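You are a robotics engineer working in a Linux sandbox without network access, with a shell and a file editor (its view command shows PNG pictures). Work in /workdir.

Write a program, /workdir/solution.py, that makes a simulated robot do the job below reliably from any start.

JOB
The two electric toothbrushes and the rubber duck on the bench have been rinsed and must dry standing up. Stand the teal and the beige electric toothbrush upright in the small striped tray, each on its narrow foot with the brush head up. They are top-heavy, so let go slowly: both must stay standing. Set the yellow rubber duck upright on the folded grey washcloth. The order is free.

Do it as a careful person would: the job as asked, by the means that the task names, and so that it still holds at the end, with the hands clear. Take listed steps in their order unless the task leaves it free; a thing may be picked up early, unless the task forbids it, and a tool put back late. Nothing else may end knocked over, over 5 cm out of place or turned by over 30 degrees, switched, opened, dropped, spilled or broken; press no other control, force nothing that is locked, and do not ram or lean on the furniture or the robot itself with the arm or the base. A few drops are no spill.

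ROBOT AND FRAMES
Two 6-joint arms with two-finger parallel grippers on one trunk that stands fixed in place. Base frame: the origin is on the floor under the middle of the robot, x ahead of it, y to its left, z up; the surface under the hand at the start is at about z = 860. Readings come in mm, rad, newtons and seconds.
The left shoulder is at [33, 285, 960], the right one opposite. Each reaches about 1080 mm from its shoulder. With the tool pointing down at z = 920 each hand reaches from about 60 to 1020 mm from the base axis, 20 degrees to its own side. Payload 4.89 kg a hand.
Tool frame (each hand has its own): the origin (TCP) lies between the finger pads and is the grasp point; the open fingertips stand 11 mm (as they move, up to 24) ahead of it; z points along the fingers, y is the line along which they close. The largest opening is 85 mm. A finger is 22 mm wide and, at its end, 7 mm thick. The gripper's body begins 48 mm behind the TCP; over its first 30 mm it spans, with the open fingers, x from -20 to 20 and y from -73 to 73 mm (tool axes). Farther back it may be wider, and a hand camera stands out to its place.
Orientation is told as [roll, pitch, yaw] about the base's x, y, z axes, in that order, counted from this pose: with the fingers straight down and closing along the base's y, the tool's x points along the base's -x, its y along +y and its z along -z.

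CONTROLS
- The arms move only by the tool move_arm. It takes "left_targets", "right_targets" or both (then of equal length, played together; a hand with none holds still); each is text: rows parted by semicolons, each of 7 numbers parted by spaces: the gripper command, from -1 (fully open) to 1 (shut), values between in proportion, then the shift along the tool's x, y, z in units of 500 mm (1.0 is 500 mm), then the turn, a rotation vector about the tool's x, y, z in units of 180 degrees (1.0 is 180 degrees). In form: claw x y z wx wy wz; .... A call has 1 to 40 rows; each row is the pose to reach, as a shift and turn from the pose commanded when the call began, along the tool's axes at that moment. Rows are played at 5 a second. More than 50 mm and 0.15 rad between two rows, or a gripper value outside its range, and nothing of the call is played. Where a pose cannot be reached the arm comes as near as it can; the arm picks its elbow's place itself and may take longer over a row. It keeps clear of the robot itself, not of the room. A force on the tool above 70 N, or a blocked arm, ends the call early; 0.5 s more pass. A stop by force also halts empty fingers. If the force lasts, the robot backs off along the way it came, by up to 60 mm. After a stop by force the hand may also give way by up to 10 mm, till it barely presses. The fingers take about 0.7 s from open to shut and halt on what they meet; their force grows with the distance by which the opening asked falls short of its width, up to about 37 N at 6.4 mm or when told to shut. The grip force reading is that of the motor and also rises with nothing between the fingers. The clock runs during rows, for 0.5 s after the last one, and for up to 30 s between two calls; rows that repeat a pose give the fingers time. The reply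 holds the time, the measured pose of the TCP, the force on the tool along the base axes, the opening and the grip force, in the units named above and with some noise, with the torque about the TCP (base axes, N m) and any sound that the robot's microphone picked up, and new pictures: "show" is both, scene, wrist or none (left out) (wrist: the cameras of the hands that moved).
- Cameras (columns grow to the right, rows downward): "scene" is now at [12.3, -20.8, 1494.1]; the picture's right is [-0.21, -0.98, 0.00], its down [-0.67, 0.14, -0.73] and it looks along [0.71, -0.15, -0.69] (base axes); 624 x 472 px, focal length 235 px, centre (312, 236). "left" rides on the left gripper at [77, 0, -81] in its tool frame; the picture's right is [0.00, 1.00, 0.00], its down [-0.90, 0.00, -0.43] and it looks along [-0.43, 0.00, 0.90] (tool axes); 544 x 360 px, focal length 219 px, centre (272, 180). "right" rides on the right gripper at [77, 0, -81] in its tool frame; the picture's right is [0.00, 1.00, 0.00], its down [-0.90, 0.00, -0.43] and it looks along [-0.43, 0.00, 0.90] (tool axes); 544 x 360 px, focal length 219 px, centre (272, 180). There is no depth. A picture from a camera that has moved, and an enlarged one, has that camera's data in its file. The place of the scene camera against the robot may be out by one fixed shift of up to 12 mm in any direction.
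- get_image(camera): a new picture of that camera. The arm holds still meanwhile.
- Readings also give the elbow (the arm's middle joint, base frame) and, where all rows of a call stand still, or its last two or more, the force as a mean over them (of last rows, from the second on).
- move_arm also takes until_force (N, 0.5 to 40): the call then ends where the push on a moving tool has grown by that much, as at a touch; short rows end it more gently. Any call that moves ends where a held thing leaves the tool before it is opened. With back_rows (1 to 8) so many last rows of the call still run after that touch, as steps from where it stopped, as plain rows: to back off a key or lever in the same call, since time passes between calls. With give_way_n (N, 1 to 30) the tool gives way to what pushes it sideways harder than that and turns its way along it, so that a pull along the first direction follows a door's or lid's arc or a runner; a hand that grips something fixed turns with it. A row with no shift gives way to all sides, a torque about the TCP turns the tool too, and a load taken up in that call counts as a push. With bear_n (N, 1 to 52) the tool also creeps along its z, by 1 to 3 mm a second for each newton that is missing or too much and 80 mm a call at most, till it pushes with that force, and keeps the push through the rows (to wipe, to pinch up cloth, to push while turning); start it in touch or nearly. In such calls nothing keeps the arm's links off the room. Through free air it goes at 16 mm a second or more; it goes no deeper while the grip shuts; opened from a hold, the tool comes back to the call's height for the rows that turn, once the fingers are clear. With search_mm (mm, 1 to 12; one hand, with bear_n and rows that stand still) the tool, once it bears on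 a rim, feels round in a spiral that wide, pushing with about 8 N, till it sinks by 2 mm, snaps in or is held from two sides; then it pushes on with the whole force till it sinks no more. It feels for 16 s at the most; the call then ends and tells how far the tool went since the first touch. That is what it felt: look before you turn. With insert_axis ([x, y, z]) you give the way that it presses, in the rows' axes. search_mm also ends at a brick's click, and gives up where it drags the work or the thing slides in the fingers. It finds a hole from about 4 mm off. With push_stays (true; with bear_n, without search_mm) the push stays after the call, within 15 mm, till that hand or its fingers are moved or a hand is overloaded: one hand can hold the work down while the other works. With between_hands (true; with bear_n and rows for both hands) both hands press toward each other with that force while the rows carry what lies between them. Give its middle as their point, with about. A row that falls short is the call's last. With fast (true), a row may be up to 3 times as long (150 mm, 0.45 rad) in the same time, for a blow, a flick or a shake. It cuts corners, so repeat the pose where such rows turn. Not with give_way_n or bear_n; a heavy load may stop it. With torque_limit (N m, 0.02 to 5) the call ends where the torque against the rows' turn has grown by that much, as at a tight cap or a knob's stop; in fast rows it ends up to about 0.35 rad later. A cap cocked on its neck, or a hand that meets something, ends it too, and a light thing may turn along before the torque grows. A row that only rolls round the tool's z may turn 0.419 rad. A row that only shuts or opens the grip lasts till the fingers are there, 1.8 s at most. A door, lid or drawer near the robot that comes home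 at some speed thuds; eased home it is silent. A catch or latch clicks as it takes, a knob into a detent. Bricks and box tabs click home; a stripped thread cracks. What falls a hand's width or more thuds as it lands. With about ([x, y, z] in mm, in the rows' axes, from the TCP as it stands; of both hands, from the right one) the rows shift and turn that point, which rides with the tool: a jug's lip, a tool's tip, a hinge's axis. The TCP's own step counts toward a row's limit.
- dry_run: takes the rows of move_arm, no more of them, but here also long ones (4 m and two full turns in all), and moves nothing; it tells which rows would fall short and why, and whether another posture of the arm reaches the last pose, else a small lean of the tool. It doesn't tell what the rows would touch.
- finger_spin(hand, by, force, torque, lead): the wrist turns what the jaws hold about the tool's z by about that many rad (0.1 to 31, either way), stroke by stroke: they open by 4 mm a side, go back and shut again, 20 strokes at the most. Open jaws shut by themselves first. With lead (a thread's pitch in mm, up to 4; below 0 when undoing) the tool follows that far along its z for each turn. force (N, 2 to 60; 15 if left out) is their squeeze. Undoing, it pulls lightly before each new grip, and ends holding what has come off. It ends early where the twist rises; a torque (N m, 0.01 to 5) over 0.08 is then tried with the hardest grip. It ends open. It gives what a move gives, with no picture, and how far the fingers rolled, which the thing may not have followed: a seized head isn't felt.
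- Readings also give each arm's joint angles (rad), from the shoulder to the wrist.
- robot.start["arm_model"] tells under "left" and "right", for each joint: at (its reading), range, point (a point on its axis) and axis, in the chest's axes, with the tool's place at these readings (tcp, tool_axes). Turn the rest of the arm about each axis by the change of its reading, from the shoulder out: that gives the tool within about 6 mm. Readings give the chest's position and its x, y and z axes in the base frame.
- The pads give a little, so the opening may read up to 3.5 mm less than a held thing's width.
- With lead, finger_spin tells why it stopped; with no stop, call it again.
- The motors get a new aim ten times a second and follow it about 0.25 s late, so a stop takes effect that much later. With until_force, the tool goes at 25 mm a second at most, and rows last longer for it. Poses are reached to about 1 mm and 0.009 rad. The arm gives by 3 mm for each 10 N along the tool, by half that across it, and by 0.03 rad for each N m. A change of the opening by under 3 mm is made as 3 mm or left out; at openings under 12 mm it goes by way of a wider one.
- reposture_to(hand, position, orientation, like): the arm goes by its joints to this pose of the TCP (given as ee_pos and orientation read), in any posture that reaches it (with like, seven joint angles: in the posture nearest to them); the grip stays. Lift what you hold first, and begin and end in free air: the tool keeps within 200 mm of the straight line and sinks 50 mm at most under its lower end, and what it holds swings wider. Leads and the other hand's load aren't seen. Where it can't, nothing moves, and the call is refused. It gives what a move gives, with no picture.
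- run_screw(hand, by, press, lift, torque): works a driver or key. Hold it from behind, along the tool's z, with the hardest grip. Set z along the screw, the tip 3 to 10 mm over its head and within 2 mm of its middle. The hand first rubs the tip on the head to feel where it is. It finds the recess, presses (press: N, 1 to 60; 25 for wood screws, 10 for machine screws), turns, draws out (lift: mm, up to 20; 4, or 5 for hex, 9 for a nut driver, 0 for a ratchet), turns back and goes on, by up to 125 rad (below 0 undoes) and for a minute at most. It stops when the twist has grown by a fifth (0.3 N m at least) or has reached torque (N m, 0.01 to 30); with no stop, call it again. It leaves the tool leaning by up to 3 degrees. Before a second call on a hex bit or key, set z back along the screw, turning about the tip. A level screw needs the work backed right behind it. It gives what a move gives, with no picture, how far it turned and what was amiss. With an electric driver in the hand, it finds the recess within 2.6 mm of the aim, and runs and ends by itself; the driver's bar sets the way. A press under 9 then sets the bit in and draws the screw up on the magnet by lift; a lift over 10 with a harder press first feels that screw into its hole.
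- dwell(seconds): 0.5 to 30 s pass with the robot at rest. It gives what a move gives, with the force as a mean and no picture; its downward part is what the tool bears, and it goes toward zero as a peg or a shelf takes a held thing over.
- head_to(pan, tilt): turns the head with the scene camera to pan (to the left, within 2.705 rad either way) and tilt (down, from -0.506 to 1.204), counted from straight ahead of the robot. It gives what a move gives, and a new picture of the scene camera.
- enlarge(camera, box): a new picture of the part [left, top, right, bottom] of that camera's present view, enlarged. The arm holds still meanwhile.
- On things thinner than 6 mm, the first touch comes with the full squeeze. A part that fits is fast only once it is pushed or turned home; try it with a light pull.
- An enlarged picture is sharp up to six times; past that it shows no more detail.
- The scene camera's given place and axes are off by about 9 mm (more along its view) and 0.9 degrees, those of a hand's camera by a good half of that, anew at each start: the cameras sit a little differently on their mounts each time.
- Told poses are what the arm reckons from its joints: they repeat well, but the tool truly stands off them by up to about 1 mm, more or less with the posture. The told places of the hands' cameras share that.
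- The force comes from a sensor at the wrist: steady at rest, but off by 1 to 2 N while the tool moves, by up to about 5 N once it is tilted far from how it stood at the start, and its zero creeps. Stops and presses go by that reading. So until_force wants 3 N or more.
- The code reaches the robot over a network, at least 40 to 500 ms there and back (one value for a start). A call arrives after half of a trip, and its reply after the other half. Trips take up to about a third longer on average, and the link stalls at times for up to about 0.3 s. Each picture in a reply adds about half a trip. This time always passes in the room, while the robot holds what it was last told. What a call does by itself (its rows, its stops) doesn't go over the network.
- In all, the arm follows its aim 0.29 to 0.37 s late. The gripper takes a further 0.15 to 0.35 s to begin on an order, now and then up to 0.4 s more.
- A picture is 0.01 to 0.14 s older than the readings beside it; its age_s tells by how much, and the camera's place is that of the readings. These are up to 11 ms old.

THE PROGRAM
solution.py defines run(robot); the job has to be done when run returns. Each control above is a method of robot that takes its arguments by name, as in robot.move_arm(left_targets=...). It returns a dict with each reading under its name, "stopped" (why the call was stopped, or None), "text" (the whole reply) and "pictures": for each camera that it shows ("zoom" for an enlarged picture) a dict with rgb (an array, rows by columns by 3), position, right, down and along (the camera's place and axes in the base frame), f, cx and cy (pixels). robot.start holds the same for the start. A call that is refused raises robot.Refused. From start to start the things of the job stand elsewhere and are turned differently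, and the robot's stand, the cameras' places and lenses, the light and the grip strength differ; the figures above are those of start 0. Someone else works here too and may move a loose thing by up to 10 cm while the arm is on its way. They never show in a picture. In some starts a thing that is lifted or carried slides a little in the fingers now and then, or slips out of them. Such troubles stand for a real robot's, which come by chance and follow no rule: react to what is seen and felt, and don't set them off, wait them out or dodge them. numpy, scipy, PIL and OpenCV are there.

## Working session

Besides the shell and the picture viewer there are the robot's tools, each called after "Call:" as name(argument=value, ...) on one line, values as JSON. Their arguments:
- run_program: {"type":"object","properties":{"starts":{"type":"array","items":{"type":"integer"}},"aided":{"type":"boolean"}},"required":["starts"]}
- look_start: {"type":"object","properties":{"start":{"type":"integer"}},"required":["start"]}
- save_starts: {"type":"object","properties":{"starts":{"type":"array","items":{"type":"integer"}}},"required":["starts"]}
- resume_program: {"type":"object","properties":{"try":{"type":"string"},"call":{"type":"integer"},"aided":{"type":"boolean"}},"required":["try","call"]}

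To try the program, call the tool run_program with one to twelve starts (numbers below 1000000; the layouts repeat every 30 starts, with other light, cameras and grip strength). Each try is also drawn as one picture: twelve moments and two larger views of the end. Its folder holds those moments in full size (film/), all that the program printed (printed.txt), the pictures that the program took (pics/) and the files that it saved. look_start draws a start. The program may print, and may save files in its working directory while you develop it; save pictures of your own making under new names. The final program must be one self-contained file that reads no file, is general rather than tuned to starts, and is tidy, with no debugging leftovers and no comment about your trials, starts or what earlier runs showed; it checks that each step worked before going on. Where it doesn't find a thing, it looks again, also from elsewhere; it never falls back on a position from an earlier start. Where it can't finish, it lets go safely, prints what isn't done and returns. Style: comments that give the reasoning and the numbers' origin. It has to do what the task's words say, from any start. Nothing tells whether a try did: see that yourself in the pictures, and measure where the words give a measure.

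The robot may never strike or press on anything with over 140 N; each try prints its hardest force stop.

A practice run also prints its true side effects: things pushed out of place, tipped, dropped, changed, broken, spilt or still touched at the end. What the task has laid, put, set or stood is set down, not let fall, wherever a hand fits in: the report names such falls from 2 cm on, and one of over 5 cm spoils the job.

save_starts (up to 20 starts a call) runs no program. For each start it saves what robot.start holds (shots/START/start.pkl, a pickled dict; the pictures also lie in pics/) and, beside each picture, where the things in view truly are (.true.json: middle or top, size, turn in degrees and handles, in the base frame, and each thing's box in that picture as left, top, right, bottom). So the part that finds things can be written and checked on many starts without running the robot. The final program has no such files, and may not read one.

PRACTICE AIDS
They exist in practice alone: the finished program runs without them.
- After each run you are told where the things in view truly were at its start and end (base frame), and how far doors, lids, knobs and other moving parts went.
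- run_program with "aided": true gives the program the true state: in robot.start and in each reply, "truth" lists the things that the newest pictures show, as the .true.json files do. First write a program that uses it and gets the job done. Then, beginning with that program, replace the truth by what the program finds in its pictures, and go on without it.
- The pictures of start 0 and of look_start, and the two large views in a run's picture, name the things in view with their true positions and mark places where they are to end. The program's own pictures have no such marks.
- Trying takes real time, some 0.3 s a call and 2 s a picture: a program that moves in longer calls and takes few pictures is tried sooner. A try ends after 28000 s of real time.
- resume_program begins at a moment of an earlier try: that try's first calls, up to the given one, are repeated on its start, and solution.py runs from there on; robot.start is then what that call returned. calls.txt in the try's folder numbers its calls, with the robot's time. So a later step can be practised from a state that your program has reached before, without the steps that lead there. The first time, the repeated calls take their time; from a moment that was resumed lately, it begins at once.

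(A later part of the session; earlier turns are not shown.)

```bash
cd /workdir && cat src/c_arm.py src/d_bench.py
```

```text
# ---------------------------------------------------------------------------------------------
# The arms
# ---------------------------------------------------------------------------------------------

# Link lengths, worked out from the joint points in robot.start["arm_model"].
UPPER_ARM, FOREARM, WRIST_INSET, WRIST_LINK, WRIST_TO_TCP = 425.0, 392.0, 134.0, 100.0, 242.0
FULL_OPENING = 85.0


def glide(waypoints, pivot=np.zeros(3), step=30.0, step_degrees=5.0):
    """Poses that lead through the waypoints, the tool's point `pivot` going in straight lines."""
    poses = []
    for (p0, r0), (p1, r1) in zip(waypoints, waypoints[1:]):
        twist = Rotation.from_matrix(r0.T @ r1).as_rotvec()
        a, b = p0 + r0 @ pivot, p1 + r1 @ pivot
        angle = np.linalg.norm(twist)
        length = np.linalg.norm(b - a) + angle * np.linalg.norm(pivot)
        count = int(max(length / step, np.degrees(angle) / step_degrees)) + 1
        shares = np.arange(1, count + 1) / count
        for share, r in zip(shares, r0 @ Rotation.from_rotvec(np.outer(shares, twist)).as_matrix()):
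            poses.append((a + share * (b - a) - r @ pivot, r))
    return poses


def finger_balls(opening):
    """Balls (x, y, z, radius; tool frame) that cover the fingers and their links."""
    tip = fingertip_reach(opening)
    balls = [(x, out, z, radius) for x in (-7, 0, 7) for out, z, radius in ((4, tip - 4, 5), (5, tip - 14, 6))]
    balls += [(0, 4, -8, 13), (0, 13, -30, 19), (0, 12, -55, 22)]
    return np.array([(x, side * (opening / 2 + out), z, radius) for side in (-1, 1) for x, out, z, radius in balls])


# Balls that cover the gripper's body, the box on its back, the hand camera and the last joint.
HAND_BALLS = np.array([(0, -20, -68, 24), (0, 20, -68, 24), (0, 0, -105, 43), (0, 0, -145, 44),
                       (0, 0, -190, 46), (0, 0, -242, 54), (0, 0, -270, 48), (-42, 0, -110, 34),
                       (55, 0, -95, 14), (84, 0, -93, 23)], float)


class Arm:
    """One arm: its kinematics, and its moves in terms of absolute poses."""

    def __init__(self, link, side):
        self.link, self.side = link, side
        self.outward = 1 if side == "left" else -1
        start = link.robot.start
        self.root = np.add(start["chest position"], start["arm_model"][side]["point"][0])
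        # Here the arm hides nothing of the bench from the head and leaves the other arm room.
        self.rest = (self.root + [270, 140 * self.outward, 190], FINGERS_DOWN)
        self.aim = self.pose
        self.asked_opening = FULL_OPENING

    def reading(self, name):
        return np.array(self.link.reply[f"{self.side}_{name}"], float)

    @property
    def pose(self):
        rotation = Rotation.from_euler("xyz", self.reading("orientation")).as_matrix()
        return self.reading("ee_pos"), rotation @ FINGERS_DOWN

    @property
    def opening(self):
        return float(self.reading("opening"))

    def link_balls(self, poses):
        """Balls that cover wrist and forearm in each pose; None if a pose is out of easy reach.

        This is the closed-form inverse kinematics for the posture that the arm starts in
        (elbow up, wrist not flipped), which it keeps under move_arm.
        """
        p, r = np.array([pose[0] for pose in poses]), np.array([pose[1] for pose in poses])
        wrist = p - WRIST_TO_TCP * r[:, :, 2]
        offset = wrist - self.root
        radius = np.hypot(offset[:, 0], offset[:, 1])
        if radius.min() < 230 or np.hypot(wrist[:, 0], wrist[:, 1]).min() < 260:
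            return None                                 # too near its own shoulder or the trunk
        pan = np.arctan2(offset[:, 1], offset[:, 0]) + self.outward * np.arcsin(WRIST_INSET / radius)
        ahead = np.stack([np.cos(pan), np.sin(pan), 0 * pan], 1)
        across = np.cross(UP, ahead)
        link = np.cross(r[:, :, 2], across)
        if np.linalg.norm(link, axis=1).min() < 0.3:
            return None                                 # within 17 degrees of the wrist's dead point
        link = unit(link)
        knuckle = wrist - WRIST_LINK * link
        out, rise = np.sum((knuckle - self.root) * ahead, 1), knuckle[:, 2] - self.root[2]
        span = np.hypot(out, rise)
        if span.max() > UPPER_ARM + FOREARM - 14 or span.min() < 240:
            return None                                 # elbow nearly straight or folded
        roll = np.arctan2(np.sum(r[:, :, 1] * link, 1), -np.sum(r[:, :, 0] * link, 1))
        if np.abs(np.unwrap(roll)).max() > 2.9:
            return None                                 # the last joint ends at 3.05 rad
        slope = np.arctan2(rise, out) + np.arccos(
            (UPPER_ARM ** 2 + span ** 2 - FOREARM ** 2) / (2 * UPPER_ARM * span))
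        elbow = self.root + UPPER_ARM * (np.cos(slope)[:, None] * ahead + np.sin(slope)[:, None] * UP)
        cuff = knuckle + self.outward * WRIST_INSET * across
        centres = [(wrist + knuckle) / 2, knuckle, (knuckle + cuff) / 2]
        centres += [cuff + share * (elbow - cuff) for share in np.linspace(0, 0.75, 7)]
        centres = np.concatenate(centres)
        return np.column_stack([centres, np.full(len(centres), 56.0)])

    def row(self, pose):
        shift, rotation = compose(inverse(self.aim), pose)
        claw = 1 - 2 * self.asked_opening / FULL_OPENING
        values = [claw, *(shift / 500), *(Rotation.from_matrix(rotation).as_rotvec() / np.pi)]
        return " ".join(f"{value:.6f}" for value in values)

    def play(self, poses, **options):
        """Plays the poses as rows.  Returns why the arm stopped early, or None."""
        for first in range(0, len(poses), 40):
            part = poses[first:first + 40]
            rows = ";".join(self.row(pose) for pose in part)
            stopped = self.link.call("move_arm", **{f"{self.side}_targets": rows}, **options)["stopped"]
            # Rows count from the commanded pose, which is not told.  The reading scatters round it
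            # by 1 mm and 0.009 rad, so it only nudges the estimate, unless the move fell short.
            error = compose(inverse(part[-1]), self.pose)
            twist = Rotation.from_matrix(error[1]).as_rotvec()
            miss = max(np.linalg.norm(error[0]) / 4, np.linalg.norm(twist) / 0.02)
            if stopped or miss > 1:
                self.aim = self.pose
            else:
                self.aim = compose(part[-1], (0.4 * error[0], Rotation.from_rotvec(0.2 * twist).as_matrix()))
            if stopped or miss > 3:
                return stopped or f"the {self.side} arm fell short"
        return None

    def travel(self, waypoints, **pace):
        """Goes through the waypoints in free air."""
        stopped = self.play(glide([self.aim, *waypoints], **pace))
        if stopped:
            raise Setback(stopped.split(";")[0])

    def feel(self, pose, force, step):
        """Creeps toward the pose and tells whether something was touched on the way."""
        return self.play(glide([self.aim, pose], step=step), until_force=force) is not None

    def grip(self, *openings):
        """Drives the fingers to one opening after the other while the arm holds still."""
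        rows = []
        for self.asked_opening in openings:
            rows.append(self.row(self.aim))
        self.link.call("move_arm", **{f"{self.side}_targets": ";".join(rows)})


class Link:
    """The robot together with its latest reply."""

    def __init__(self, robot):
        self.robot, self.reply = robot, dict(robot.start)

    def call(self, control, **arguments):
        try:
            reply = getattr(self.robot, control)(**arguments)
        except self.robot.Refused as refusal:
            raise Setback(f"{control} was refused: {refusal}") from refusal
        self.reply.update(reply)
        return reply


# ---------------------------------------------------------------------------------------------
# What is where on the bench
# ---------------------------------------------------------------------------------------------

class Bench:
    """Takes pictures and keeps track of the things of the job and of all else that lies about."""

    def __init__(self, link, arms):
        self.link = link
        self.duck, self.tray, self.cloth = Duck(), Tray(), Cloth()
        self.brushes = [Brush("beige"), Brush("teal")]
        self.things = [self.duck, *self.brushes, self.tray, self.cloth]
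        self.cluttered = np.zeros(CELLS.shape[:2], bool)
        self.off_bench = np.zeros(CELLS.shape[:2], bool)
        self.scene_shift = None
        self.mounts = {}
        pictures = link.robot.start["pictures"]
        self.recognise([self.hand_view(arm, pictures[arm.side]) for arm in arms])

    def home_of(self, thing):
        return self.cloth if thing is self.duck else self.tray

    def is_home(self, thing):
        """Whether it stands upright with its whole foot in the tray, or its body on the cloth."""
        home = self.home_of(thing)
        if thing.pose is None or home.pose is None:
            return False
        limits = (28, 24) if thing is self.duck else (54, 41)
        return bool(angle_between(thing.pose[1][:, 2], UP) < 10
                    and np.all(np.abs(place(inverse(home.pose), thing.pose[0])[:2]) < limits))

    def enlarged(self, camera, view, points):
        """A new picture of the part of that view which holds these points."""
        size = np.array([view.width, view.height])
        pixels = view.project(points).clip(0, size)
        half = size * np.clip(((np.ptp(pixels, axis=0) + 16) / size).max(), 1 / 6, 1) / 2
        middle = ((pixels.min(0) + pixels.max(0)) / 2).clip(half, size - half)
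        corners = [int(value) for value in (*(middle - half), *(middle + half))]
        return self.link.call("enlarge", camera=camera, box=corners)["pictures"]["zoom"]

    def hand_view(self, arm, picture=None):
        """A view from that hand.  Its camera is set right by the first good look at the open fingers."""
        view = View(picture or self.link.call("get_image", camera=arm.side)["pictures"][arm.side])
        if arm.side not in self.mounts and arm.opening > FULL_OPENING - 2:
            correction, share = mount_correction(view, arm.pose, arm.opening)
            if share > 0.7:
                self.mounts[arm.side] = correction
        remount(view, arm.pose, self.mounts.get(arm.side, np.zeros(4)))
        view.hide([place(arm.pose, solid) for solid in finger_solids(arm.opening)])
        return view

    def close_view(self, arm, view, points):
        return self.hand_view(arm, self.enlarged(arm.side, view, points))

    def scene_views(self):
        """The left and the right half of the reachable bench, overlapping by more than a brush's length."""
        whole = View(self.link.call("head_to", pan=-0.08, tilt=0.75)["pictures"]["scene"])
        return [View(self.enlarged("scene", whole, box((480, 950), (y - 360, y + 360), (BENCH, BENCH + 100))))
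                for y in (200, -320)]

    def survey(self):
        """Looks over the whole bench with the head; the arms have to be at rest."""
        views = self.scene_views()
        if self.scene_shift is None:
            self.scene_shift = self.compare_cameras(views)
        for view in views:
            view.position += self.scene_shift
        for thing in self.recognise(views, tolerance=18):
            thing.pose = None

    def compare_cameras(self, views):
        """The head's camera misplaces all things about alike, by up to 45 mm; the hands' see truer.

        Returns the shift that mends that, and forgets the things on which the cameras disagree.
        """
        shifts = []
        for thing in self.things:
            pose = None if thing.pose is None else self.search(thing, views)
            if pose is not None and np.linalg.norm(shift := thing.centre - place(pose, thing.middle)) < 65:
                shifts.append(shift)
            else:
                thing.pose = None
        return at_height(np.median(shifts, 0), 0) if shifts else np.zeros(3)

    @staticmethod
    def search(thing, views):
        rating, pose = max((thing.search(view) for view in views), key=lambda found: found[0])
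        return pose if rating > 0.55 else None

    def recognise(self, views, tolerance=0):
        """Brings everything up to date from views from above.  Returns the things that are missing.

        A thing keeps its pose unless it is seen more than `tolerance` away from it.
        """
        def depth(thing):
            return np.inf if thing.pose is None else np.linalg.norm(thing.pose[0] - views[0].position)

        missing = []
        for thing in [*sorted([self.duck, *self.brushes], key=depth), self.tray, self.cloth]:
            if thing.pose is None:
                thing.pose = self.search(thing, views)
            elif thing.showing(view := max(views, key=thing.showing)) > thing.least_showing:
                pose = thing.follow(view)
                if pose is None or thing.likeness(view, pose) < 0.5:
                    pose = self.search(thing, views)
                if pose is None:
                    missing.append(thing)
                elif np.linalg.norm(place(pose, thing.points) - place(thing.pose, thing.points), axis=1).max() > tolerance:
                    thing.pose = pose
            if thing.pose is not None and thing not in missing:
                for view in views:
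                    view.hide([place(thing.pose, solid) for solid in thing.bulk])
        if self.duck.pose is not None and self.cloth.pose is not None:
            self.seat_duck(min(views, key=lambda view: np.linalg.norm(view.position - self.duck.centre)))
        for view in views:
            self.map_clutter(view)
        return missing

    def seat_duck(self, view):
        """Slides the duck along the line of sight onto the cloth or the bench, whichever is under it."""
        ray = self.duck.centre - view.position

        def seated(z):
            return shifted(self.duck.pose, ray * (z - self.duck.pose[0][2]) / ray[2])
        inset = min((55, 49) - np.abs(place(inverse(self.cloth.pose), seated(CLOTH_TOP)[0])[:2]))
        self.duck.pose = seated(BENCH + (CLOTH_TOP - BENCH) * ramp(inset, -15, 15))

    def map_clutter(self, view):
        """Notes the cells that show neither wood, nor glare, nor a thing of the job and its shadow."""
        pixels = view.project(CELLS + 6 * UP)
        seen = (sample(view.visible, pixels) > 0.5) & (unit(view.position - CELLS)[..., 2] > 0.45)
        foreign = (sample(view.looks["wood"], pixels) < 0.5) & (sample(view.rgb, pixels)[..., 1] < 235)
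        for thing in self.things:
            if thing.pose is not None:
                foreign[foreign] = thing.distances(CELLS[foreign] + 10 * UP) > 14
        self.off_bench[seen] = sample(view.bench, pixels)[seen] == 0
        self.cluttered[seen] = (foreign & ~self.off_bench)[seen]

    def hide_in_front(self, view, thing):
        """Masks what may hide the thing: the duck and brushes, and the near walls of a tray it is in."""
        def depth(other):
            return np.linalg.norm((other.centre - view.position)[:2])

        for other in (self.duck, *self.brushes):
            if other is not thing and other.pose is not None and (
                    thing in (self.tray, self.cloth) or depth(other) < depth(thing)):
                view.hide([place(other.pose, solid) for solid in other.bulk], margin=4)
        if thing in self.brushes and self.is_home(thing):
            eye = place(inverse(self.tray.pose), view.position)
            view.hide([place(self.tray.pose, wall) for wall in self.tray.walls
                       if (eye - wall.mean(0))[:2] @ wall.mean(0)[:2] > 0], margin=6)

    def track(self, thing, view):
        """The thing's pose in a close view; raises a Setback if it is no longer about where it was."""
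        self.hide_in_front(view, thing)
        pose = thing.follow(view)
        if pose is None:
            raise Setback(f"the {thing.name} is not where it was")
        return pose
```

```bash
cd /workdir && cat src/e_plan.py
```

```text
# ---------------------------------------------------------------------------------------------
# Choosing grips and ways
# ---------------------------------------------------------------------------------------------

LIFT = 40.0             # carried this high, a thing clears the tray's rim by 10 mm and has not far to fall
HIGH = BENCH + 290      # a hand that points down here passes 40 mm over a standing brush
# In the tray's corners, 13 mm from two walls, two feet stand as far apart as is safe: 79 mm.
SLOTS = box((-34, 34), (-20, 20), (TRAY_FLOOR - BENCH,))
# Costs count millimetres of missing room; a part that would overlap another by 8 mm is too tight.
COMFORTABLE, TOO_TIGHT = 35.0, 160.0

# held: the thing's pose in the tool's frame; hover: the shift to where the hand has a last look
# round; final: whether the thing can be put in its place with this grip.
Grip = namedtuple("Grip", "cost arm held opening hover final")


def brush_grips(pose):
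    """(cost, tool pose, opening, hover, final) for each way to take a brush.

    The pads close 72 mm from the foot, as near the centre of weight as the power key at 100 mm
    allows, with the axis 12 mm ahead of the TCP so that the fingertips stay off the bench.  The
    hand leans toward the head by 30 to 40 degrees: with the brush upright it then points down by
    as much, which keeps its camera and wrist clear of the tray and the bench.
    """
    foot, axis = pose[0], pose[1][:, 2]
    standing = axis[2] > 0.7
    for toward in [heading(angle) for angle in range(-80, 81, 20)] if standing else [-UP]:
        toward = unit(toward - axis * (toward @ axis))
        across = np.cross(axis, toward)
        square = np.column_stack([-axis, across, toward])
        rotations = [(40 - lean, turn(across, lean) @ square, True) for lean in (40, 35, 30)]
        if not standing:
            rotations += [(0, square @ turn(UP, roll), False) for roll in (0, 180)]
        for (cost, rotation, final), along, opening in itertools.product(rotations, (72, 58), (60, 44)):
            tool = (foot + along * axis - 12 * rotation[:, 2], rotation)
            hover = -90 * rotation[:, 2] if standing else 70 * UP
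            yield cost + (72 - along) + (60 - opening) / 2, tool, opening, hover, final


def duck_grips(pose):
    """The same for the duck: from above, with the fingertips on its wings, 26 mm over its base."""
    for side, skew, height in itertools.product((0, 180), (0, -12, 12), (37, 43)):
        rotation = turn(UP, bearing(pose[1][:, 0]) + side + skew) @ FINGERS_DOWN
        twist = abs(bearing(-rotation[:, 0]))
        yield abs(skew) + 2 * (height - 37) + twist / 30, (pose[0] + height * UP, rotation), FULL_OPENING, 100 * UP, True


def stood(held, base, degrees):
    """The tool's pose that stands the held thing upright on that point, the hand facing that way."""
    rotation = swing(held[1][:, 2], UP)
    rotation = turn(UP, degrees + 90 - bearing(rotation[:, 1])) @ rotation
    return base - rotation @ held[0], rotation


def backed_off(tool):
    """Where the hand goes after letting go: straight back along its fingers."""
    return shifted(tool, -100 * tool[1][:, 2])


class Planner:
    """Weighs moves by reach and by the room that they leave, for the bench as it is now."""

    def __init__(self, bench, arms):
        self.bench, self.arms = bench, arms
        # Pictures from above don't tell heights; most things are about as high as they are wide.
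        heights = (2 * CELL * ndimage.distance_transform_edt(bench.cluttered)).clip(0, 150)
        columns = [CELLS[heights >= z] + z * UP for z in range(10, 151, 12)]
        self.clutter = cKDTree(np.concatenate([*columns, np.zeros((1, 3))]))
        self.brink = cKDTree(np.concatenate([CELLS[bench.off_bench], np.zeros((1, 3))]))

    def cost(self, arm, waypoints, opening, target=None, held=None):
        """0 for a move with room to spare, more the tighter it is, and infinite if it can't be made.

        The target is no obstacle; with `held` it rides in the hand.
        """
        poses = [waypoints[0], *glide(waypoints, held[0] if held else np.zeros(3), 20, 10)]
        links = arm.link_balls(poses[1:])
        if links is None:
            return np.inf
        riding = [HAND_BALLS, finger_balls(opening)]
        if held:
            riding.append(np.column_stack([place(held, target.balls[:, :3]), target.balls[:, 3]]))
        riding = np.concatenate(riding)
        moving = np.array([place(pose, riding[:, :3]) for pose in poses])
        lowest = min((moving[:, :len(HAND_BALLS), 2] - HAND_BALLS[:, 3]).min(), (links[:, 2] - links[:, 3]).min())
        if lowest < BENCH + 15:
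            return np.inf
        centres = np.concatenate([*moving, links[:, :3]])
        radii = np.append(np.tile(riding[:, 3], len(poses)), links[:, 3])
        cost = 2 * np.clip(6 - (self.clutter.query(centres, distance_upper_bound=70)[0] - radii).min(), 0, 12)
        for thing in self.bench.things:
            if thing is not target and thing.pose is not None:
                gap = (thing.distances(centres) - radii).min()
                if thing in self.bench.brushes and thing.axis[2] > 0.7:
                    gap -= 12                   # the lightest touch topples a standing brush
                cost += max(12 - gap, 0) + 10 * max(2 - gap, 0)
        return cost

    def route(self, arm, goal):
        """Waypoints for the empty hand: straight if there is room, else over the top."""
        start = arm.aim
        top = (at_height(0.4 * (start[0] + goal[0]) + 0.2 * arm.rest[0], HIGH), FINGERS_DOWN)
        leave, arrive = ((at_height(pose[0], min(pose[0][2] + 120, HIGH)), pose[1]) for pose in (start, goal))
        routes = ([goal], [leave, goal], [arrive, goal], [leave, arrive, goal], [top, goal], [leave, top, goal],
                  [leave, top, arrive, goal], [leave, arm.rest, goal])
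        return min(routes, key=lambda route: self.cost(arm, [start, *route], arm.asked_opening) + len(route))

    def grips(self, thing, pose):
        """The grips that can be had on the thing in that pose, best first."""
        grips = []
        for cost, tool, opening, hover, final in (duck_grips if thing is self.bench.duck else brush_grips)(pose):
            for arm in self.arms:
                total = cost + self.cost(arm, [tool, shifted(tool, 1.1 * hover)], opening, thing)
                total += np.linalg.norm(tool[0] - arm.root) / 50
                if total < TOO_TIGHT:
                    grips.append(Grip(total, arm, compose(inverse(tool), pose), opening, hover, final))
        return sorted(grips, key=lambda grip: grip.cost)

    def delivery(self, arm, thing, start, held):
        """(cost, a pose short of the goal from which to look at it, the pose that sets the thing down)."""
        home = self.bench.home_of(thing)
        if thing is self.bench.duck:
            now = bearing(-start[1][:, 0])
            options = [(abs(change) / 10, stood(held, at_height(home.centre, CLOTH_TOP), now + change))
                       for change in range(-90, 91, 30)]
        else:
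            # The far corner from the other brush, or from the side on which that one still lies.
            other = next(brush for brush in self.bench.brushes if brush is not thing)
            away = np.array([0, arm.outward, 0]) if other.pose is None else unit(
                (home.centre - other.centre) * [self.bench.is_home(other), 1, 0])
            options = [(abs(angle + 40 * arm.outward) / 5 + (40 - (slot - home.centre) @ away) / 2, stood(held, slot, angle))
                       for slot in place(home.pose, SLOTS) for angle in range(-100, 101, 20)]
        best = (TOO_TIGHT, None, None)
        for cost, down in sorted(options, key=lambda option: option[0]):
            if cost >= best[0]:
                break
            cost += self.cost(arm, [down, backed_off(down)], thing.release[-1], thing)
            over = shifted(down, thing.clearance * UP)
            way_back = place(start, held[0]) - place(over, held[0])
            for detour, side in enumerate((way_back, over[1][:, 0])):
                stage = shifted(over, 70 * unit(at_height(side, 1e-6)))
                total = cost + 3 * detour + self.cost(arm, [start, stage, over], thing.grip_widths[1], thing, held)
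                best = min(best, (total, stage, down), key=lambda plan: plan[0])
        return best

    def direct(self, thing, pose):
        """(cost, grip) of the best grip with which the thing can go from that pose to its place."""
        best, tried = (TOO_TIGHT, None), set()
        for grip in self.grips(thing, pose):
            kind = (grip.arm, round(grip.held[1][2, 2], 2))     # the way to the goal hangs on arm and lean only
            if grip.final and grip.cost < best[0] - 10 and kind not in tried:
                tried.add(kind)
                lifted = shifted(compose(pose, inverse(grip.held)), LIFT * UP)
                total = grip.cost + self.delivery(grip.arm, thing, lifted, grip.held)[0]
                best = min(best, (total, grip), key=lambda plan: plan[0])
        return best

    def free_poses(self, thing):
        """Poses in which the thing would rest on bare bench with room for the fingers, nearest first."""
        if thing is self.bench.duck:
            stances = [(0, BENCH + thing.middle[2], thing.pose[1])]
        else:
            now = bearing(thing.axis)
            stances = [(angle_between(thing.axis, heading(angle)), thing.LYING,
                        turn(UP, angle - now) @ swing(thing.axis, heading(now) + 0.03 * UP) @ thing.pose[1])
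                       for angle in (now, *range(-90, 91, 30))]
        shifts = box(np.arange(-240, 241, 20), np.arange(-240, 241, 20), (0,))
        poses = []
        for turned, z, rotation in stances:
            origins = at_height(thing.centre, z) + shifts - rotation @ thing.middle
            centres = (origins[:, None] + thing.balls[:, :3] @ rotation.T).reshape(-1, 3)
            room = [self.clutter.query(centres)[0] + 15, self.brink.query(centres)[0] - 30]
            room += [other.distances(centres) for other in self.bench.things if other is not thing and other.pose is not None]
            room = (np.min(room, 0).reshape(len(shifts), -1) - thing.balls[:, 3]).min(1)
            costs = np.linalg.norm(shifts, axis=1) + 3 * turned + 4 * (40 - room).clip(0)
            poses += [(cost, (origin, rotation)) for cost, origin in zip(costs[room > 18], origins[room > 18])]
        return [pose for _, pose in sorted(poses, key=lambda entry: entry[0])]

    def relay(self, thing):
        """(grip, pose): how to take the thing and where to lay it so that it can then be had well."""
        grips = self.grips(thing, thing.pose)[:8]
        for pose in self.free_poses(thing)[:400] if grips else ():
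            if all(self.direct(thing, shifted(pose, [spare, 0, 0]))[0] < COMFORTABLE for spare in (20, 0)):
                for grip in grips:
                    ends = [compose(end, inverse(grip.held)) for end in (thing.pose, pose)]
                    height = max(end[0][2] for end in ends) + LIFT
                    way = [*((at_height(end[0], height), end[1]) for end in ends), ends[1]]
                    if self.cost(grip.arm, way, grip.opening, thing, grip.held) < COMFORTABLE:
                        return grip, pose
        return None, None
```

```bash
cd /workdir && cat src/f_job.py; cat src/y_dev.py; cat build.py
```

```text
# ---------------------------------------------------------------------------------------------
# The job
# ---------------------------------------------------------------------------------------------

TRIES = 7       # for each thing: a relay, a thing that was moved and a slip take one each


class Job:
    def __init__(self, robot):
        self.link = Link(robot)
        self.arms = [Arm(self.link, "left"), Arm(self.link, "right")]
        self.bench = Bench(self.link, self.arms)
        self.checked = set()        # things that a hand's camera has seen standing free in their place

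    @property
    def planner(self):
        return Planner(self.bench, self.arms)

    def run(self):
        # The duck goes first, so that nothing has to be carried past standing brushes.
        tries = {thing: 0 for thing in (self.bench.duck, *self.bench.brushes)}
        while True:
            self.attempt(self.step_back_and_look)
            self.checked = {thing for thing in self.checked if self.bench.is_home(thing)}
            waiting = [thing for thing in tries if thing not in self.checked and tries[thing] < TRIES]
            if not waiting:
                break
            thing = min(waiting, key=lambda thing: tries[thing] // 4)   # another thing may be in its way
            tries[thing] += 1
            self.attempt(self.put_away, thing)
        for thing in tries:
            if thing not in self.checked:
                print(f"Not done: the {thing.name} does not stand on the {self.bench.home_of(thing).name}.")

    @staticmethod
    def attempt(step, *arguments):
        try:
            step(*arguments)
        except Setback as setback:
            print(f"Setback: {setback}.")

    def park(self, arm):
        arm.asked_opening = FULL_OPENING
        if np.linalg.norm(arm.aim[0] - arm.rest[0]) > 10:
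            arm.travel(self.planner.route(arm, arm.rest), step=45)

    def go(self, arm, goal):
        """Moves an empty hand.  Only one arm is ever over the bench."""
        self.park(next(other for other in self.arms if other is not arm))
        arm.travel(self.planner.route(arm, goal), step=45)

    def step_back_and_look(self):
        for arm in self.arms:
            self.park(arm)
        self.bench.survey()

    def look_down_on(self, point):
        """Looks from high up, and a little from the side so that a standing brush shows its length."""
        arm = min(self.arms, key=lambda arm: np.linalg.norm(point - arm.root))
        out = at_height(point - arm.root, 0) + [0, 100 * arm.outward, 0]
        out *= min(1, 730 / np.linalg.norm(out))                # as far as the arm reaches at that height
        self.go(arm, (at_height(arm.root + out, HIGH), FINGERS_DOWN))
        view = self.bench.hand_view(arm)
        return arm, view, self.bench.recognise([view])

    def inspect(self, thing):
        """Finds the thing and its place, from elsewhere if the head did not, and measures it from near by."""
        needed = (thing, self.bench.home_of(thing))
        for x, y in itertools.product((700, 520), (0, -250, -500, 250, 450)):
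            if any(one.pose is None for one in needed):
                self.look_down_on(np.array([x, y, BENCH]))
        for one in needed:
            if one.pose is None:
                raise Setback(f"the {one.name} is nowhere to be seen")
        arm, view, missing = self.look_down_on(thing.centre)
        if thing in missing:
            thing.pose = None
            raise Setback(f"the {thing.name} is not where it seemed to be")
        if thing in self.bench.brushes:
            close = self.bench.close_view(arm, view, place(thing.pose, thing.points))
            self.bench.hide_in_front(close, thing)
            thing.measure(close)

    def put_away(self, thing):
        self.inspect(thing)
        if self.bench.is_home(thing):
            self.checked.add(thing)
            return
        planner = self.planner
        cost, grip = planner.direct(thing, thing.pose)
        stopover = None
        if cost > COMFORTABLE + 20:
            relay_grip, pose = planner.relay(thing)
            if relay_grip and (grip is None or relay_grip.cost < grip.cost - 20):
                grip, stopover = relay_grip, pose
        if grip is None:
            raise Setback(f"there is no room to take the {thing.name}")
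        arm = grip.arm
        arm.asked_opening = grip.opening
        self.go(arm, shifted(compose(thing.pose, inverse(grip.held)), grip.hover))
        load = Load(self.bench, arm, thing)
        try:
            load.take(grip)
            if stopover:
                load.lay_down(stopover)
            else:
                self.deliver(load)
        except Setback:
            load.give_up()
            raise
        if not stopover:
            self.confirm(arm, thing)

    def deliver(self, load):
        """Carries the thing over its place, making sure twice that this has not been moved, and sets it down."""
        arm, thing, home = load.arm, load.thing, self.bench.home_of(load.thing)
        for _ in range(4):
            _, stage, down = self.planner.delivery(arm, thing, arm.aim, load.held)
            if down is None:
                raise Setback(f"there is no room to set the {thing.name} down")
            spot = place(inverse(home.pose), place(down, load.held[0]))
            load.carry(stage)
            if not self.still_there(home, self.bench.hand_view(arm), trust=0.6):
                continue
            load.carry(load.upright_on(place(home.pose, spot) + thing.clearance * UP))
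            view = self.bench.hand_view(arm)
            if self.still_there(home, view, trust=0.25):
                load.set_down(place(home.pose, spot), view)
                return
        raise Setback(f"the {home.name} does not stay in one place")

    def still_there(self, home, view, trust):
        """Updates the tray or the cloth; small differences are averaged, with that weight on the new one."""
        self.bench.hide_in_front(view, home)
        pose = home.follow(view) or self.bench.search(home, [view])
        if pose is None:
            raise Setback(f"the {home.name} is out of sight")
        if home is self.bench.tray:
            pose = home.snap(view, pose, (8, 8, 0, 0, 0, 8))
        shift = pose[0] - home.pose[0]
        stayed = np.linalg.norm(shift) < 14 and angle_between(pose[1][:, 0], home.pose[1][:, 0]) < 14
        twist = Rotation.from_matrix(pose[1] @ home.pose[1].T).as_rotvec(degrees=True)
        home.pose = home.nudged(home.pose, trust * shift, trust * twist) if stayed else pose
        return stayed

    def confirm(self, arm, thing):
        """Gives the thing time to rock or fall, and sees whether it stands where it was left."""
        self.link.call("dwell", seconds=1.0)
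        view = self.bench.hand_view(arm)
        self.bench.hide_in_front(view, thing)
        pose = thing.follow(view)
        if pose is None or np.linalg.norm(pose[0] - thing.pose[0]) > 20:
            thing.pose = None
            raise Setback(f"the {thing.name} did not stay standing")
        self.checked.add(thing)


class Load:
    """One thing on its way through one hand: from the last look before the grip till it is let go."""

    def __init__(self, bench, arm, thing):
        self.bench, self.arm, self.thing = bench, arm, thing
        self.held = None                # its pose in the tool's frame while it is held
        self.origin = thing.pose
        self.way_out = arm.aim

    def holds(self):
        low, high = self.thing.grip_widths
        return self.arm.asked_opening == 0 and low < self.arm.opening < high

    def take(self, grip):
        """Aims anew from the hover, goes down by feel, and shuts only if the thing lies between the fingers."""
        arm, thing = self.arm, self.thing
        thing.pose = self.bench.track(thing, self.bench.hand_view(arm))
        tool = compose(thing.pose, inverse(grip.held))
        self.way_out = shifted(tool, grip.hover)
        arm.travel([shifted(tool, 0.65 * grip.hover)])
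        if arm.feel(tool, 6, 20):
            raise Setback(f"the fingers met something beside the {thing.name}")
        shift = place(self.bench.track(thing, self.bench.hand_view(arm)), thing.middle) - thing.centre
        if np.linalg.norm(shift) > 6:
            raise Setback(f"the {thing.name} has moved")
        self.origin = thing.pose = shifted(thing.pose, shift)
        width = np.mean(thing.grip_widths)
        arm.grip(width + 11, width + 6, 0)      # by steps, so that the first pad nudges it and does not flick it
        if not self.holds():
            raise Setback(f"the fingers shut to {arm.opening:.0f} mm, which is not the {thing.name}")
        self.held = compose(inverse(arm.pose), thing.pose)
        self.carry(shifted(arm.aim, LIFT * UP), step=15)

    def carry(self, *waypoints, step=25):
        self.way_out = None
        self.arm.travel(waypoints, pivot=self.held[0], step=step)
        if not self.holds():
            raise Setback(f"the {self.thing.name} slipped out")
        self.thing.pose = compose(self.arm.pose, self.held)

    def upright_on(self, base):
        """The tool's pose nearest to the present one that has the thing upright on that point."""
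        return stood(self.held, base, bearing(self.arm.aim[1][:, 1]) - 90)

    def measure(self, view):
        """Finds how the brush sits between the pads, where it may have sagged, turned or slid.

        Returns by how many degrees that differs from what was thought.
        """
        brush, tool = self.thing, self.arm.pose
        close = self.bench.close_view(self.arm, view, place(brush.pose, loft((-4, 16, 16, 0), (74, 16, 16, 0))))
        self.bench.hide_in_front(close, brush)
        close.position, close.axes = compose(inverse(tool), (close.position, close.axes))
        before = self.held
        for _ in range(2):
            self.held = brush.snap(close, self.held, (3, 1.5, 3, 0.5, 4, 0.5))     # the pads leave it free in their plane
        brush.pose = compose(tool, self.held)
        return angle_between(before[1][:, 2], self.held[1][:, 2])

    def set_down(self, base, view):
        arm = self.arm
        if self.thing is self.bench.duck:
            arm.feel(self.upright_on(base), 6, 3)       # the cloth is too soft to be felt, so the height decides
        else:
            self.measure(view)
            self.carry(self.upright_on(base + self.thing.clearance * UP))
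            if arm.feel(self.upright_on(base + 9 * UP), 4, 4):
                raise Setback(f"the {self.thing.name} caught on its way into the tray")
            self.carry()
            if self.measure(self.bench.hand_view(arm)) > 2:
                self.carry(self.upright_on(base + 9 * UP))
            if not arm.feel(self.upright_on(base - 10 * UP), 3.5, 1.2):
                raise Setback(f"the {self.thing.name} found no floor")
        if not self.holds():
            raise Setback(f"the {self.thing.name} slipped out")
        self.let_go(backed_off(arm.aim))

    def lay_down(self, pose):
        """Lays the thing on the bench.  It is never pressed down, as a brush may lie on its power key."""
        arm = self.arm
        tool = compose(pose, inverse(self.held))
        self.carry((at_height(tool[0], max(tool[0][2] + LIFT, arm.aim[0][2])), tool[1]))
        self.carry(shifted(tool, 22 * UP), step=12)
        if self.thing in self.bench.brushes:
            self.measure(self.bench.hand_view(arm))
            tool = compose(pose, inverse(self.held))
        self.carry(shifted(tool, 8 * UP), step=8)
        arm.feel(shifted(tool, 1.5 * UP), 3, 0.7)
        self.let_go(shifted(arm.aim, 80 * UP))

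    def let_go(self, way_out):
        """Opens by the smallest steps that the gripper makes, so that the thing settles between the pads."""
        self.thing.pose = compose(self.arm.pose, self.held)
        self.held, self.way_out = None, way_out
        self.arm.grip(*self.thing.release)
        self.arm.travel([way_out], step=15)

    def give_up(self):
        """Puts back what is still held; else opens and leaves without sweeping over what has fallen."""
        arm = self.arm
        if self.held and self.holds():
            try:
                self.carry(shifted(arm.aim, max(BENCH + LIFT - place(arm.pose, self.held[0])[2], 1) * UP), step=10)
                self.lay_down(self.origin)
                return
            except Setback as setback:
                print(f"Setback: {setback}.")
            if self.held and self.holds():
                arm.feel(shifted(arm.aim, -2 * LIFT * UP), 3.5, 2)
        if self.held:
            self.thing.pose = None
        if arm.asked_opening == 0:
            arm.grip(*self.thing.release)
        arm.play(glide([arm.aim, self.way_out or shifted(arm.aim, 80 * UP)], step=20))


def run(robot):
    Job(robot).run()


# ======================= DEV ONLY =======================
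import pickle, builtins, sys, time, traceback
LOG=[]; DEV={}
def log(*a):
    with open('log.txt','a') as f: builtins.print(*a,file=f)
def print(*a): log('#',DEV['spy'].n,*a); builtins.print(str(a[0])[:90])
def parse(truth,prev):
    out={}
    hs=[np.array(t['centre']) for t in truth if t['name']=='toothbrush head']
    bs=[t for t in truth if t['name']=='electric toothbrush']
    for i,t in enumerate(bs):
        c=np.array(t['centre'])
        if len(bs)==2: name=('beige','teal')[i]
        elif 'teal' in prev and 'beige' in prev: name=min(('beige','teal'),key=lambda k:np.linalg.norm(prev[k][0]-c))
        else: name='teal' if c[1]>130 else 'beige'
        h=[h for h in hs if abs(np.linalg.norm(h-c)-111.5)<3]
        if h: ax=unit(h[0]-c)
        elif t['tilt']<5: ax=UP
        elif name in prev and np.linalg.norm(prev[name][0]-c)<6: ax=prev[name][1]
        else: ax=heading(t['yaw']-90)*np.sin(np.radians(t['tilt']))+UP*np.cos(np.radians(t['tilt']))
        out[name]=(c,ax,t['tilt'],bool(h))
    for t in truth:
        k={'rubber duck':'duck','folded washcloth':'cloth','striped tray':'tray','trinket tray':'tray'}.get(t['name'])
        if t['name']=='trinket tray': out.setdefault(k,(at_height(t.get('centre') or t['top'],875),t['yaw'],0))
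        elif k: out[k]=(np.array(t['centre']),t['yaw'],t['tilt'])
    return out
class Spy:
    def __init__(s,robot): s.r=robot; s.start=robot.start; s.Refused=robot.Refused; s.n=0; s.state=dict(robot.start); s.W=parse(robot.start.get('truth') or [],{})
    def __getattr__(s,name):
        def f(**kw):
            r=getattr(s.r,name)(**kw); s.n+=1; s.state.update(r)
            if r.get('stopped'): log('   #',s.n,'STOP',r['stopped'][:90])
            for l in r['text'].split('\n'):
                if 'heard' in l: log('   #',s.n,l)
            s.W.update(parse(r.get('truth') or [],s.W))
            fr=sys._getframe(1); names=[]; thing=''
            while fr:
                if fr.f_code.co_name not in('call','f','g','run','attempt','hand_view','enlarged','put_away','<listcomp>') and 'self' in fr.f_locals: names.append(fr.f_code.co_name)
                if fr.f_code.co_name=='put_away': thing=key(fr.f_locals['thing'])
                if fr.f_code.co_name=='run': break
                fr=fr.f_back
            for c,p in (r.get('pictures') or {}).items():
                job=DEV.get('job')
                LOG.append(dict(n=s.n,tag=thing+':'+'/'.join(names[::-1]),name=c,src=kw.get('camera',c),cam={k:v for k,v in p.items() if k!='rgb'},truth=r.get('truth'),belief={key(t):t.pose for t in job.bench.things} if job else {},state={k:v for k,v in s.state.items() if k not in('pictures','truth','text','arm_model')}))
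            return r
        return f
def key(t): return {'rubber':'duck','striped':'tray','washcloth':'cloth'}.get(t.name.split()[0],t.name.split()[0])
def errs(*things):
    W=DEV['spy'].W; out=[]
    for t in things:
        k=key(t)
        if t.pose is None: out.append(k+' NONE')
        elif k not in W: out.append(f'{k} @{t.centre.round()}'+(f' up{t.axis[2]:.2f} b{bearing(t.axis):.0f}' if k in('teal','beige') else ''))
        elif k in('teal','beige'): out.append(f'{k} {(t.centre-W[k][0]).round()} {angle_between(t.axis,W[k][1]):.1f}')
        else:
            m=dict(duck=360,tray=180,cloth=180)[k]; out.append(f'{k} {(t.pose[0]+dict(duck=37.5,tray=15,cloth=10.5)[k]*UP-W[k][0]).round()} {(bearing(t.pose[1][:,0])-W[k][1]+m/2)%m-m/2:.0f}')
    return ' | '.join(out).replace('. ',' ').replace('.]',']').replace('  ',' ')
def wrap(cls,name,report):
    old=getattr(cls,name)
    def g(self,*a,**k):
        t=time.process_time(); r=old(self,*a,**k); log(DEV['spy'].n,cls.__name__[0]+'.'+name,'%.1fs'%(time.process_time()-t),report(self,r,*a)); return r
    setattr(cls,name,g)
gs=lambda g: g and f'{g.arm.side} cost {g.cost:.0f} lean {np.degrees(np.arcsin(-g.held[1][2,2].clip(-1,1))):.0f} open {g.opening}'
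wrap(Bench,'survey',lambda s,r:errs(*s.things))
wrap(Job,'look_down_on',lambda s,r,p:errs(*s.bench.things)+' missing '+str([key(t) for t in r[2]]))
wrap(Brush,'measure',lambda s,r,v:errs(s)+' z %.0f'%s.centre[2])
wrap(Planner,'relay',lambda s,r,t:f'{gs(r[0])} {r[1] and (place(r[1],t.middle)-t.centre).round()} {r[1] and round(bearing(r[1][1][:,2]))}')
wrap(Load,'take',lambda s,r,g:gs(g)+f' opening {s.arm.opening}')
wrap(Load,'measure',lambda s,r,v:errs(s.thing)+' change %.1f'%r)
wrap(Job,'still_there',lambda s,r,h,v:errs(h)+f' {r}')
wrap(Load,'let_go',lambda s,r,w:f'{s.thing.pose[0].round(1)} heading {bearing(s.arm.aim[1][:,1])-90:.0f}')
wrap(Job,'confirm',lambda s,r,a,t:errs(t))
def run(robot):
    np.set_printoptions(precision=1,suppress=True)
    DEV['spy']=spy=Spy(robot)
    try:
        DEV['job']=job=Job(spy); log('start',errs(*job.bench.things),list(job.bench.mounts))
        if 'prelude' in globals(): prelude(job,spy)
        job.run(); log('END t',spy.state['time'],{k:(v[0],v[2]) for k,v in spy.W.items()})
    except Exception: log(traceback.format_exc()); builtins.print(traceback.format_exc()[-400:])
    finally: pickle.dump(LOG,open('log.pkl','wb'))
import sys
parts=['a_head','b1_view','b2_things','c_arm','d_bench','e_plan','f_job']+sys.argv[1:]
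open('/workdir/solution.py','w').write('\n\n\n'.join(open(f'/workdir/src/{p}.py').read().strip('\n') for p in parts)+'\n')
```

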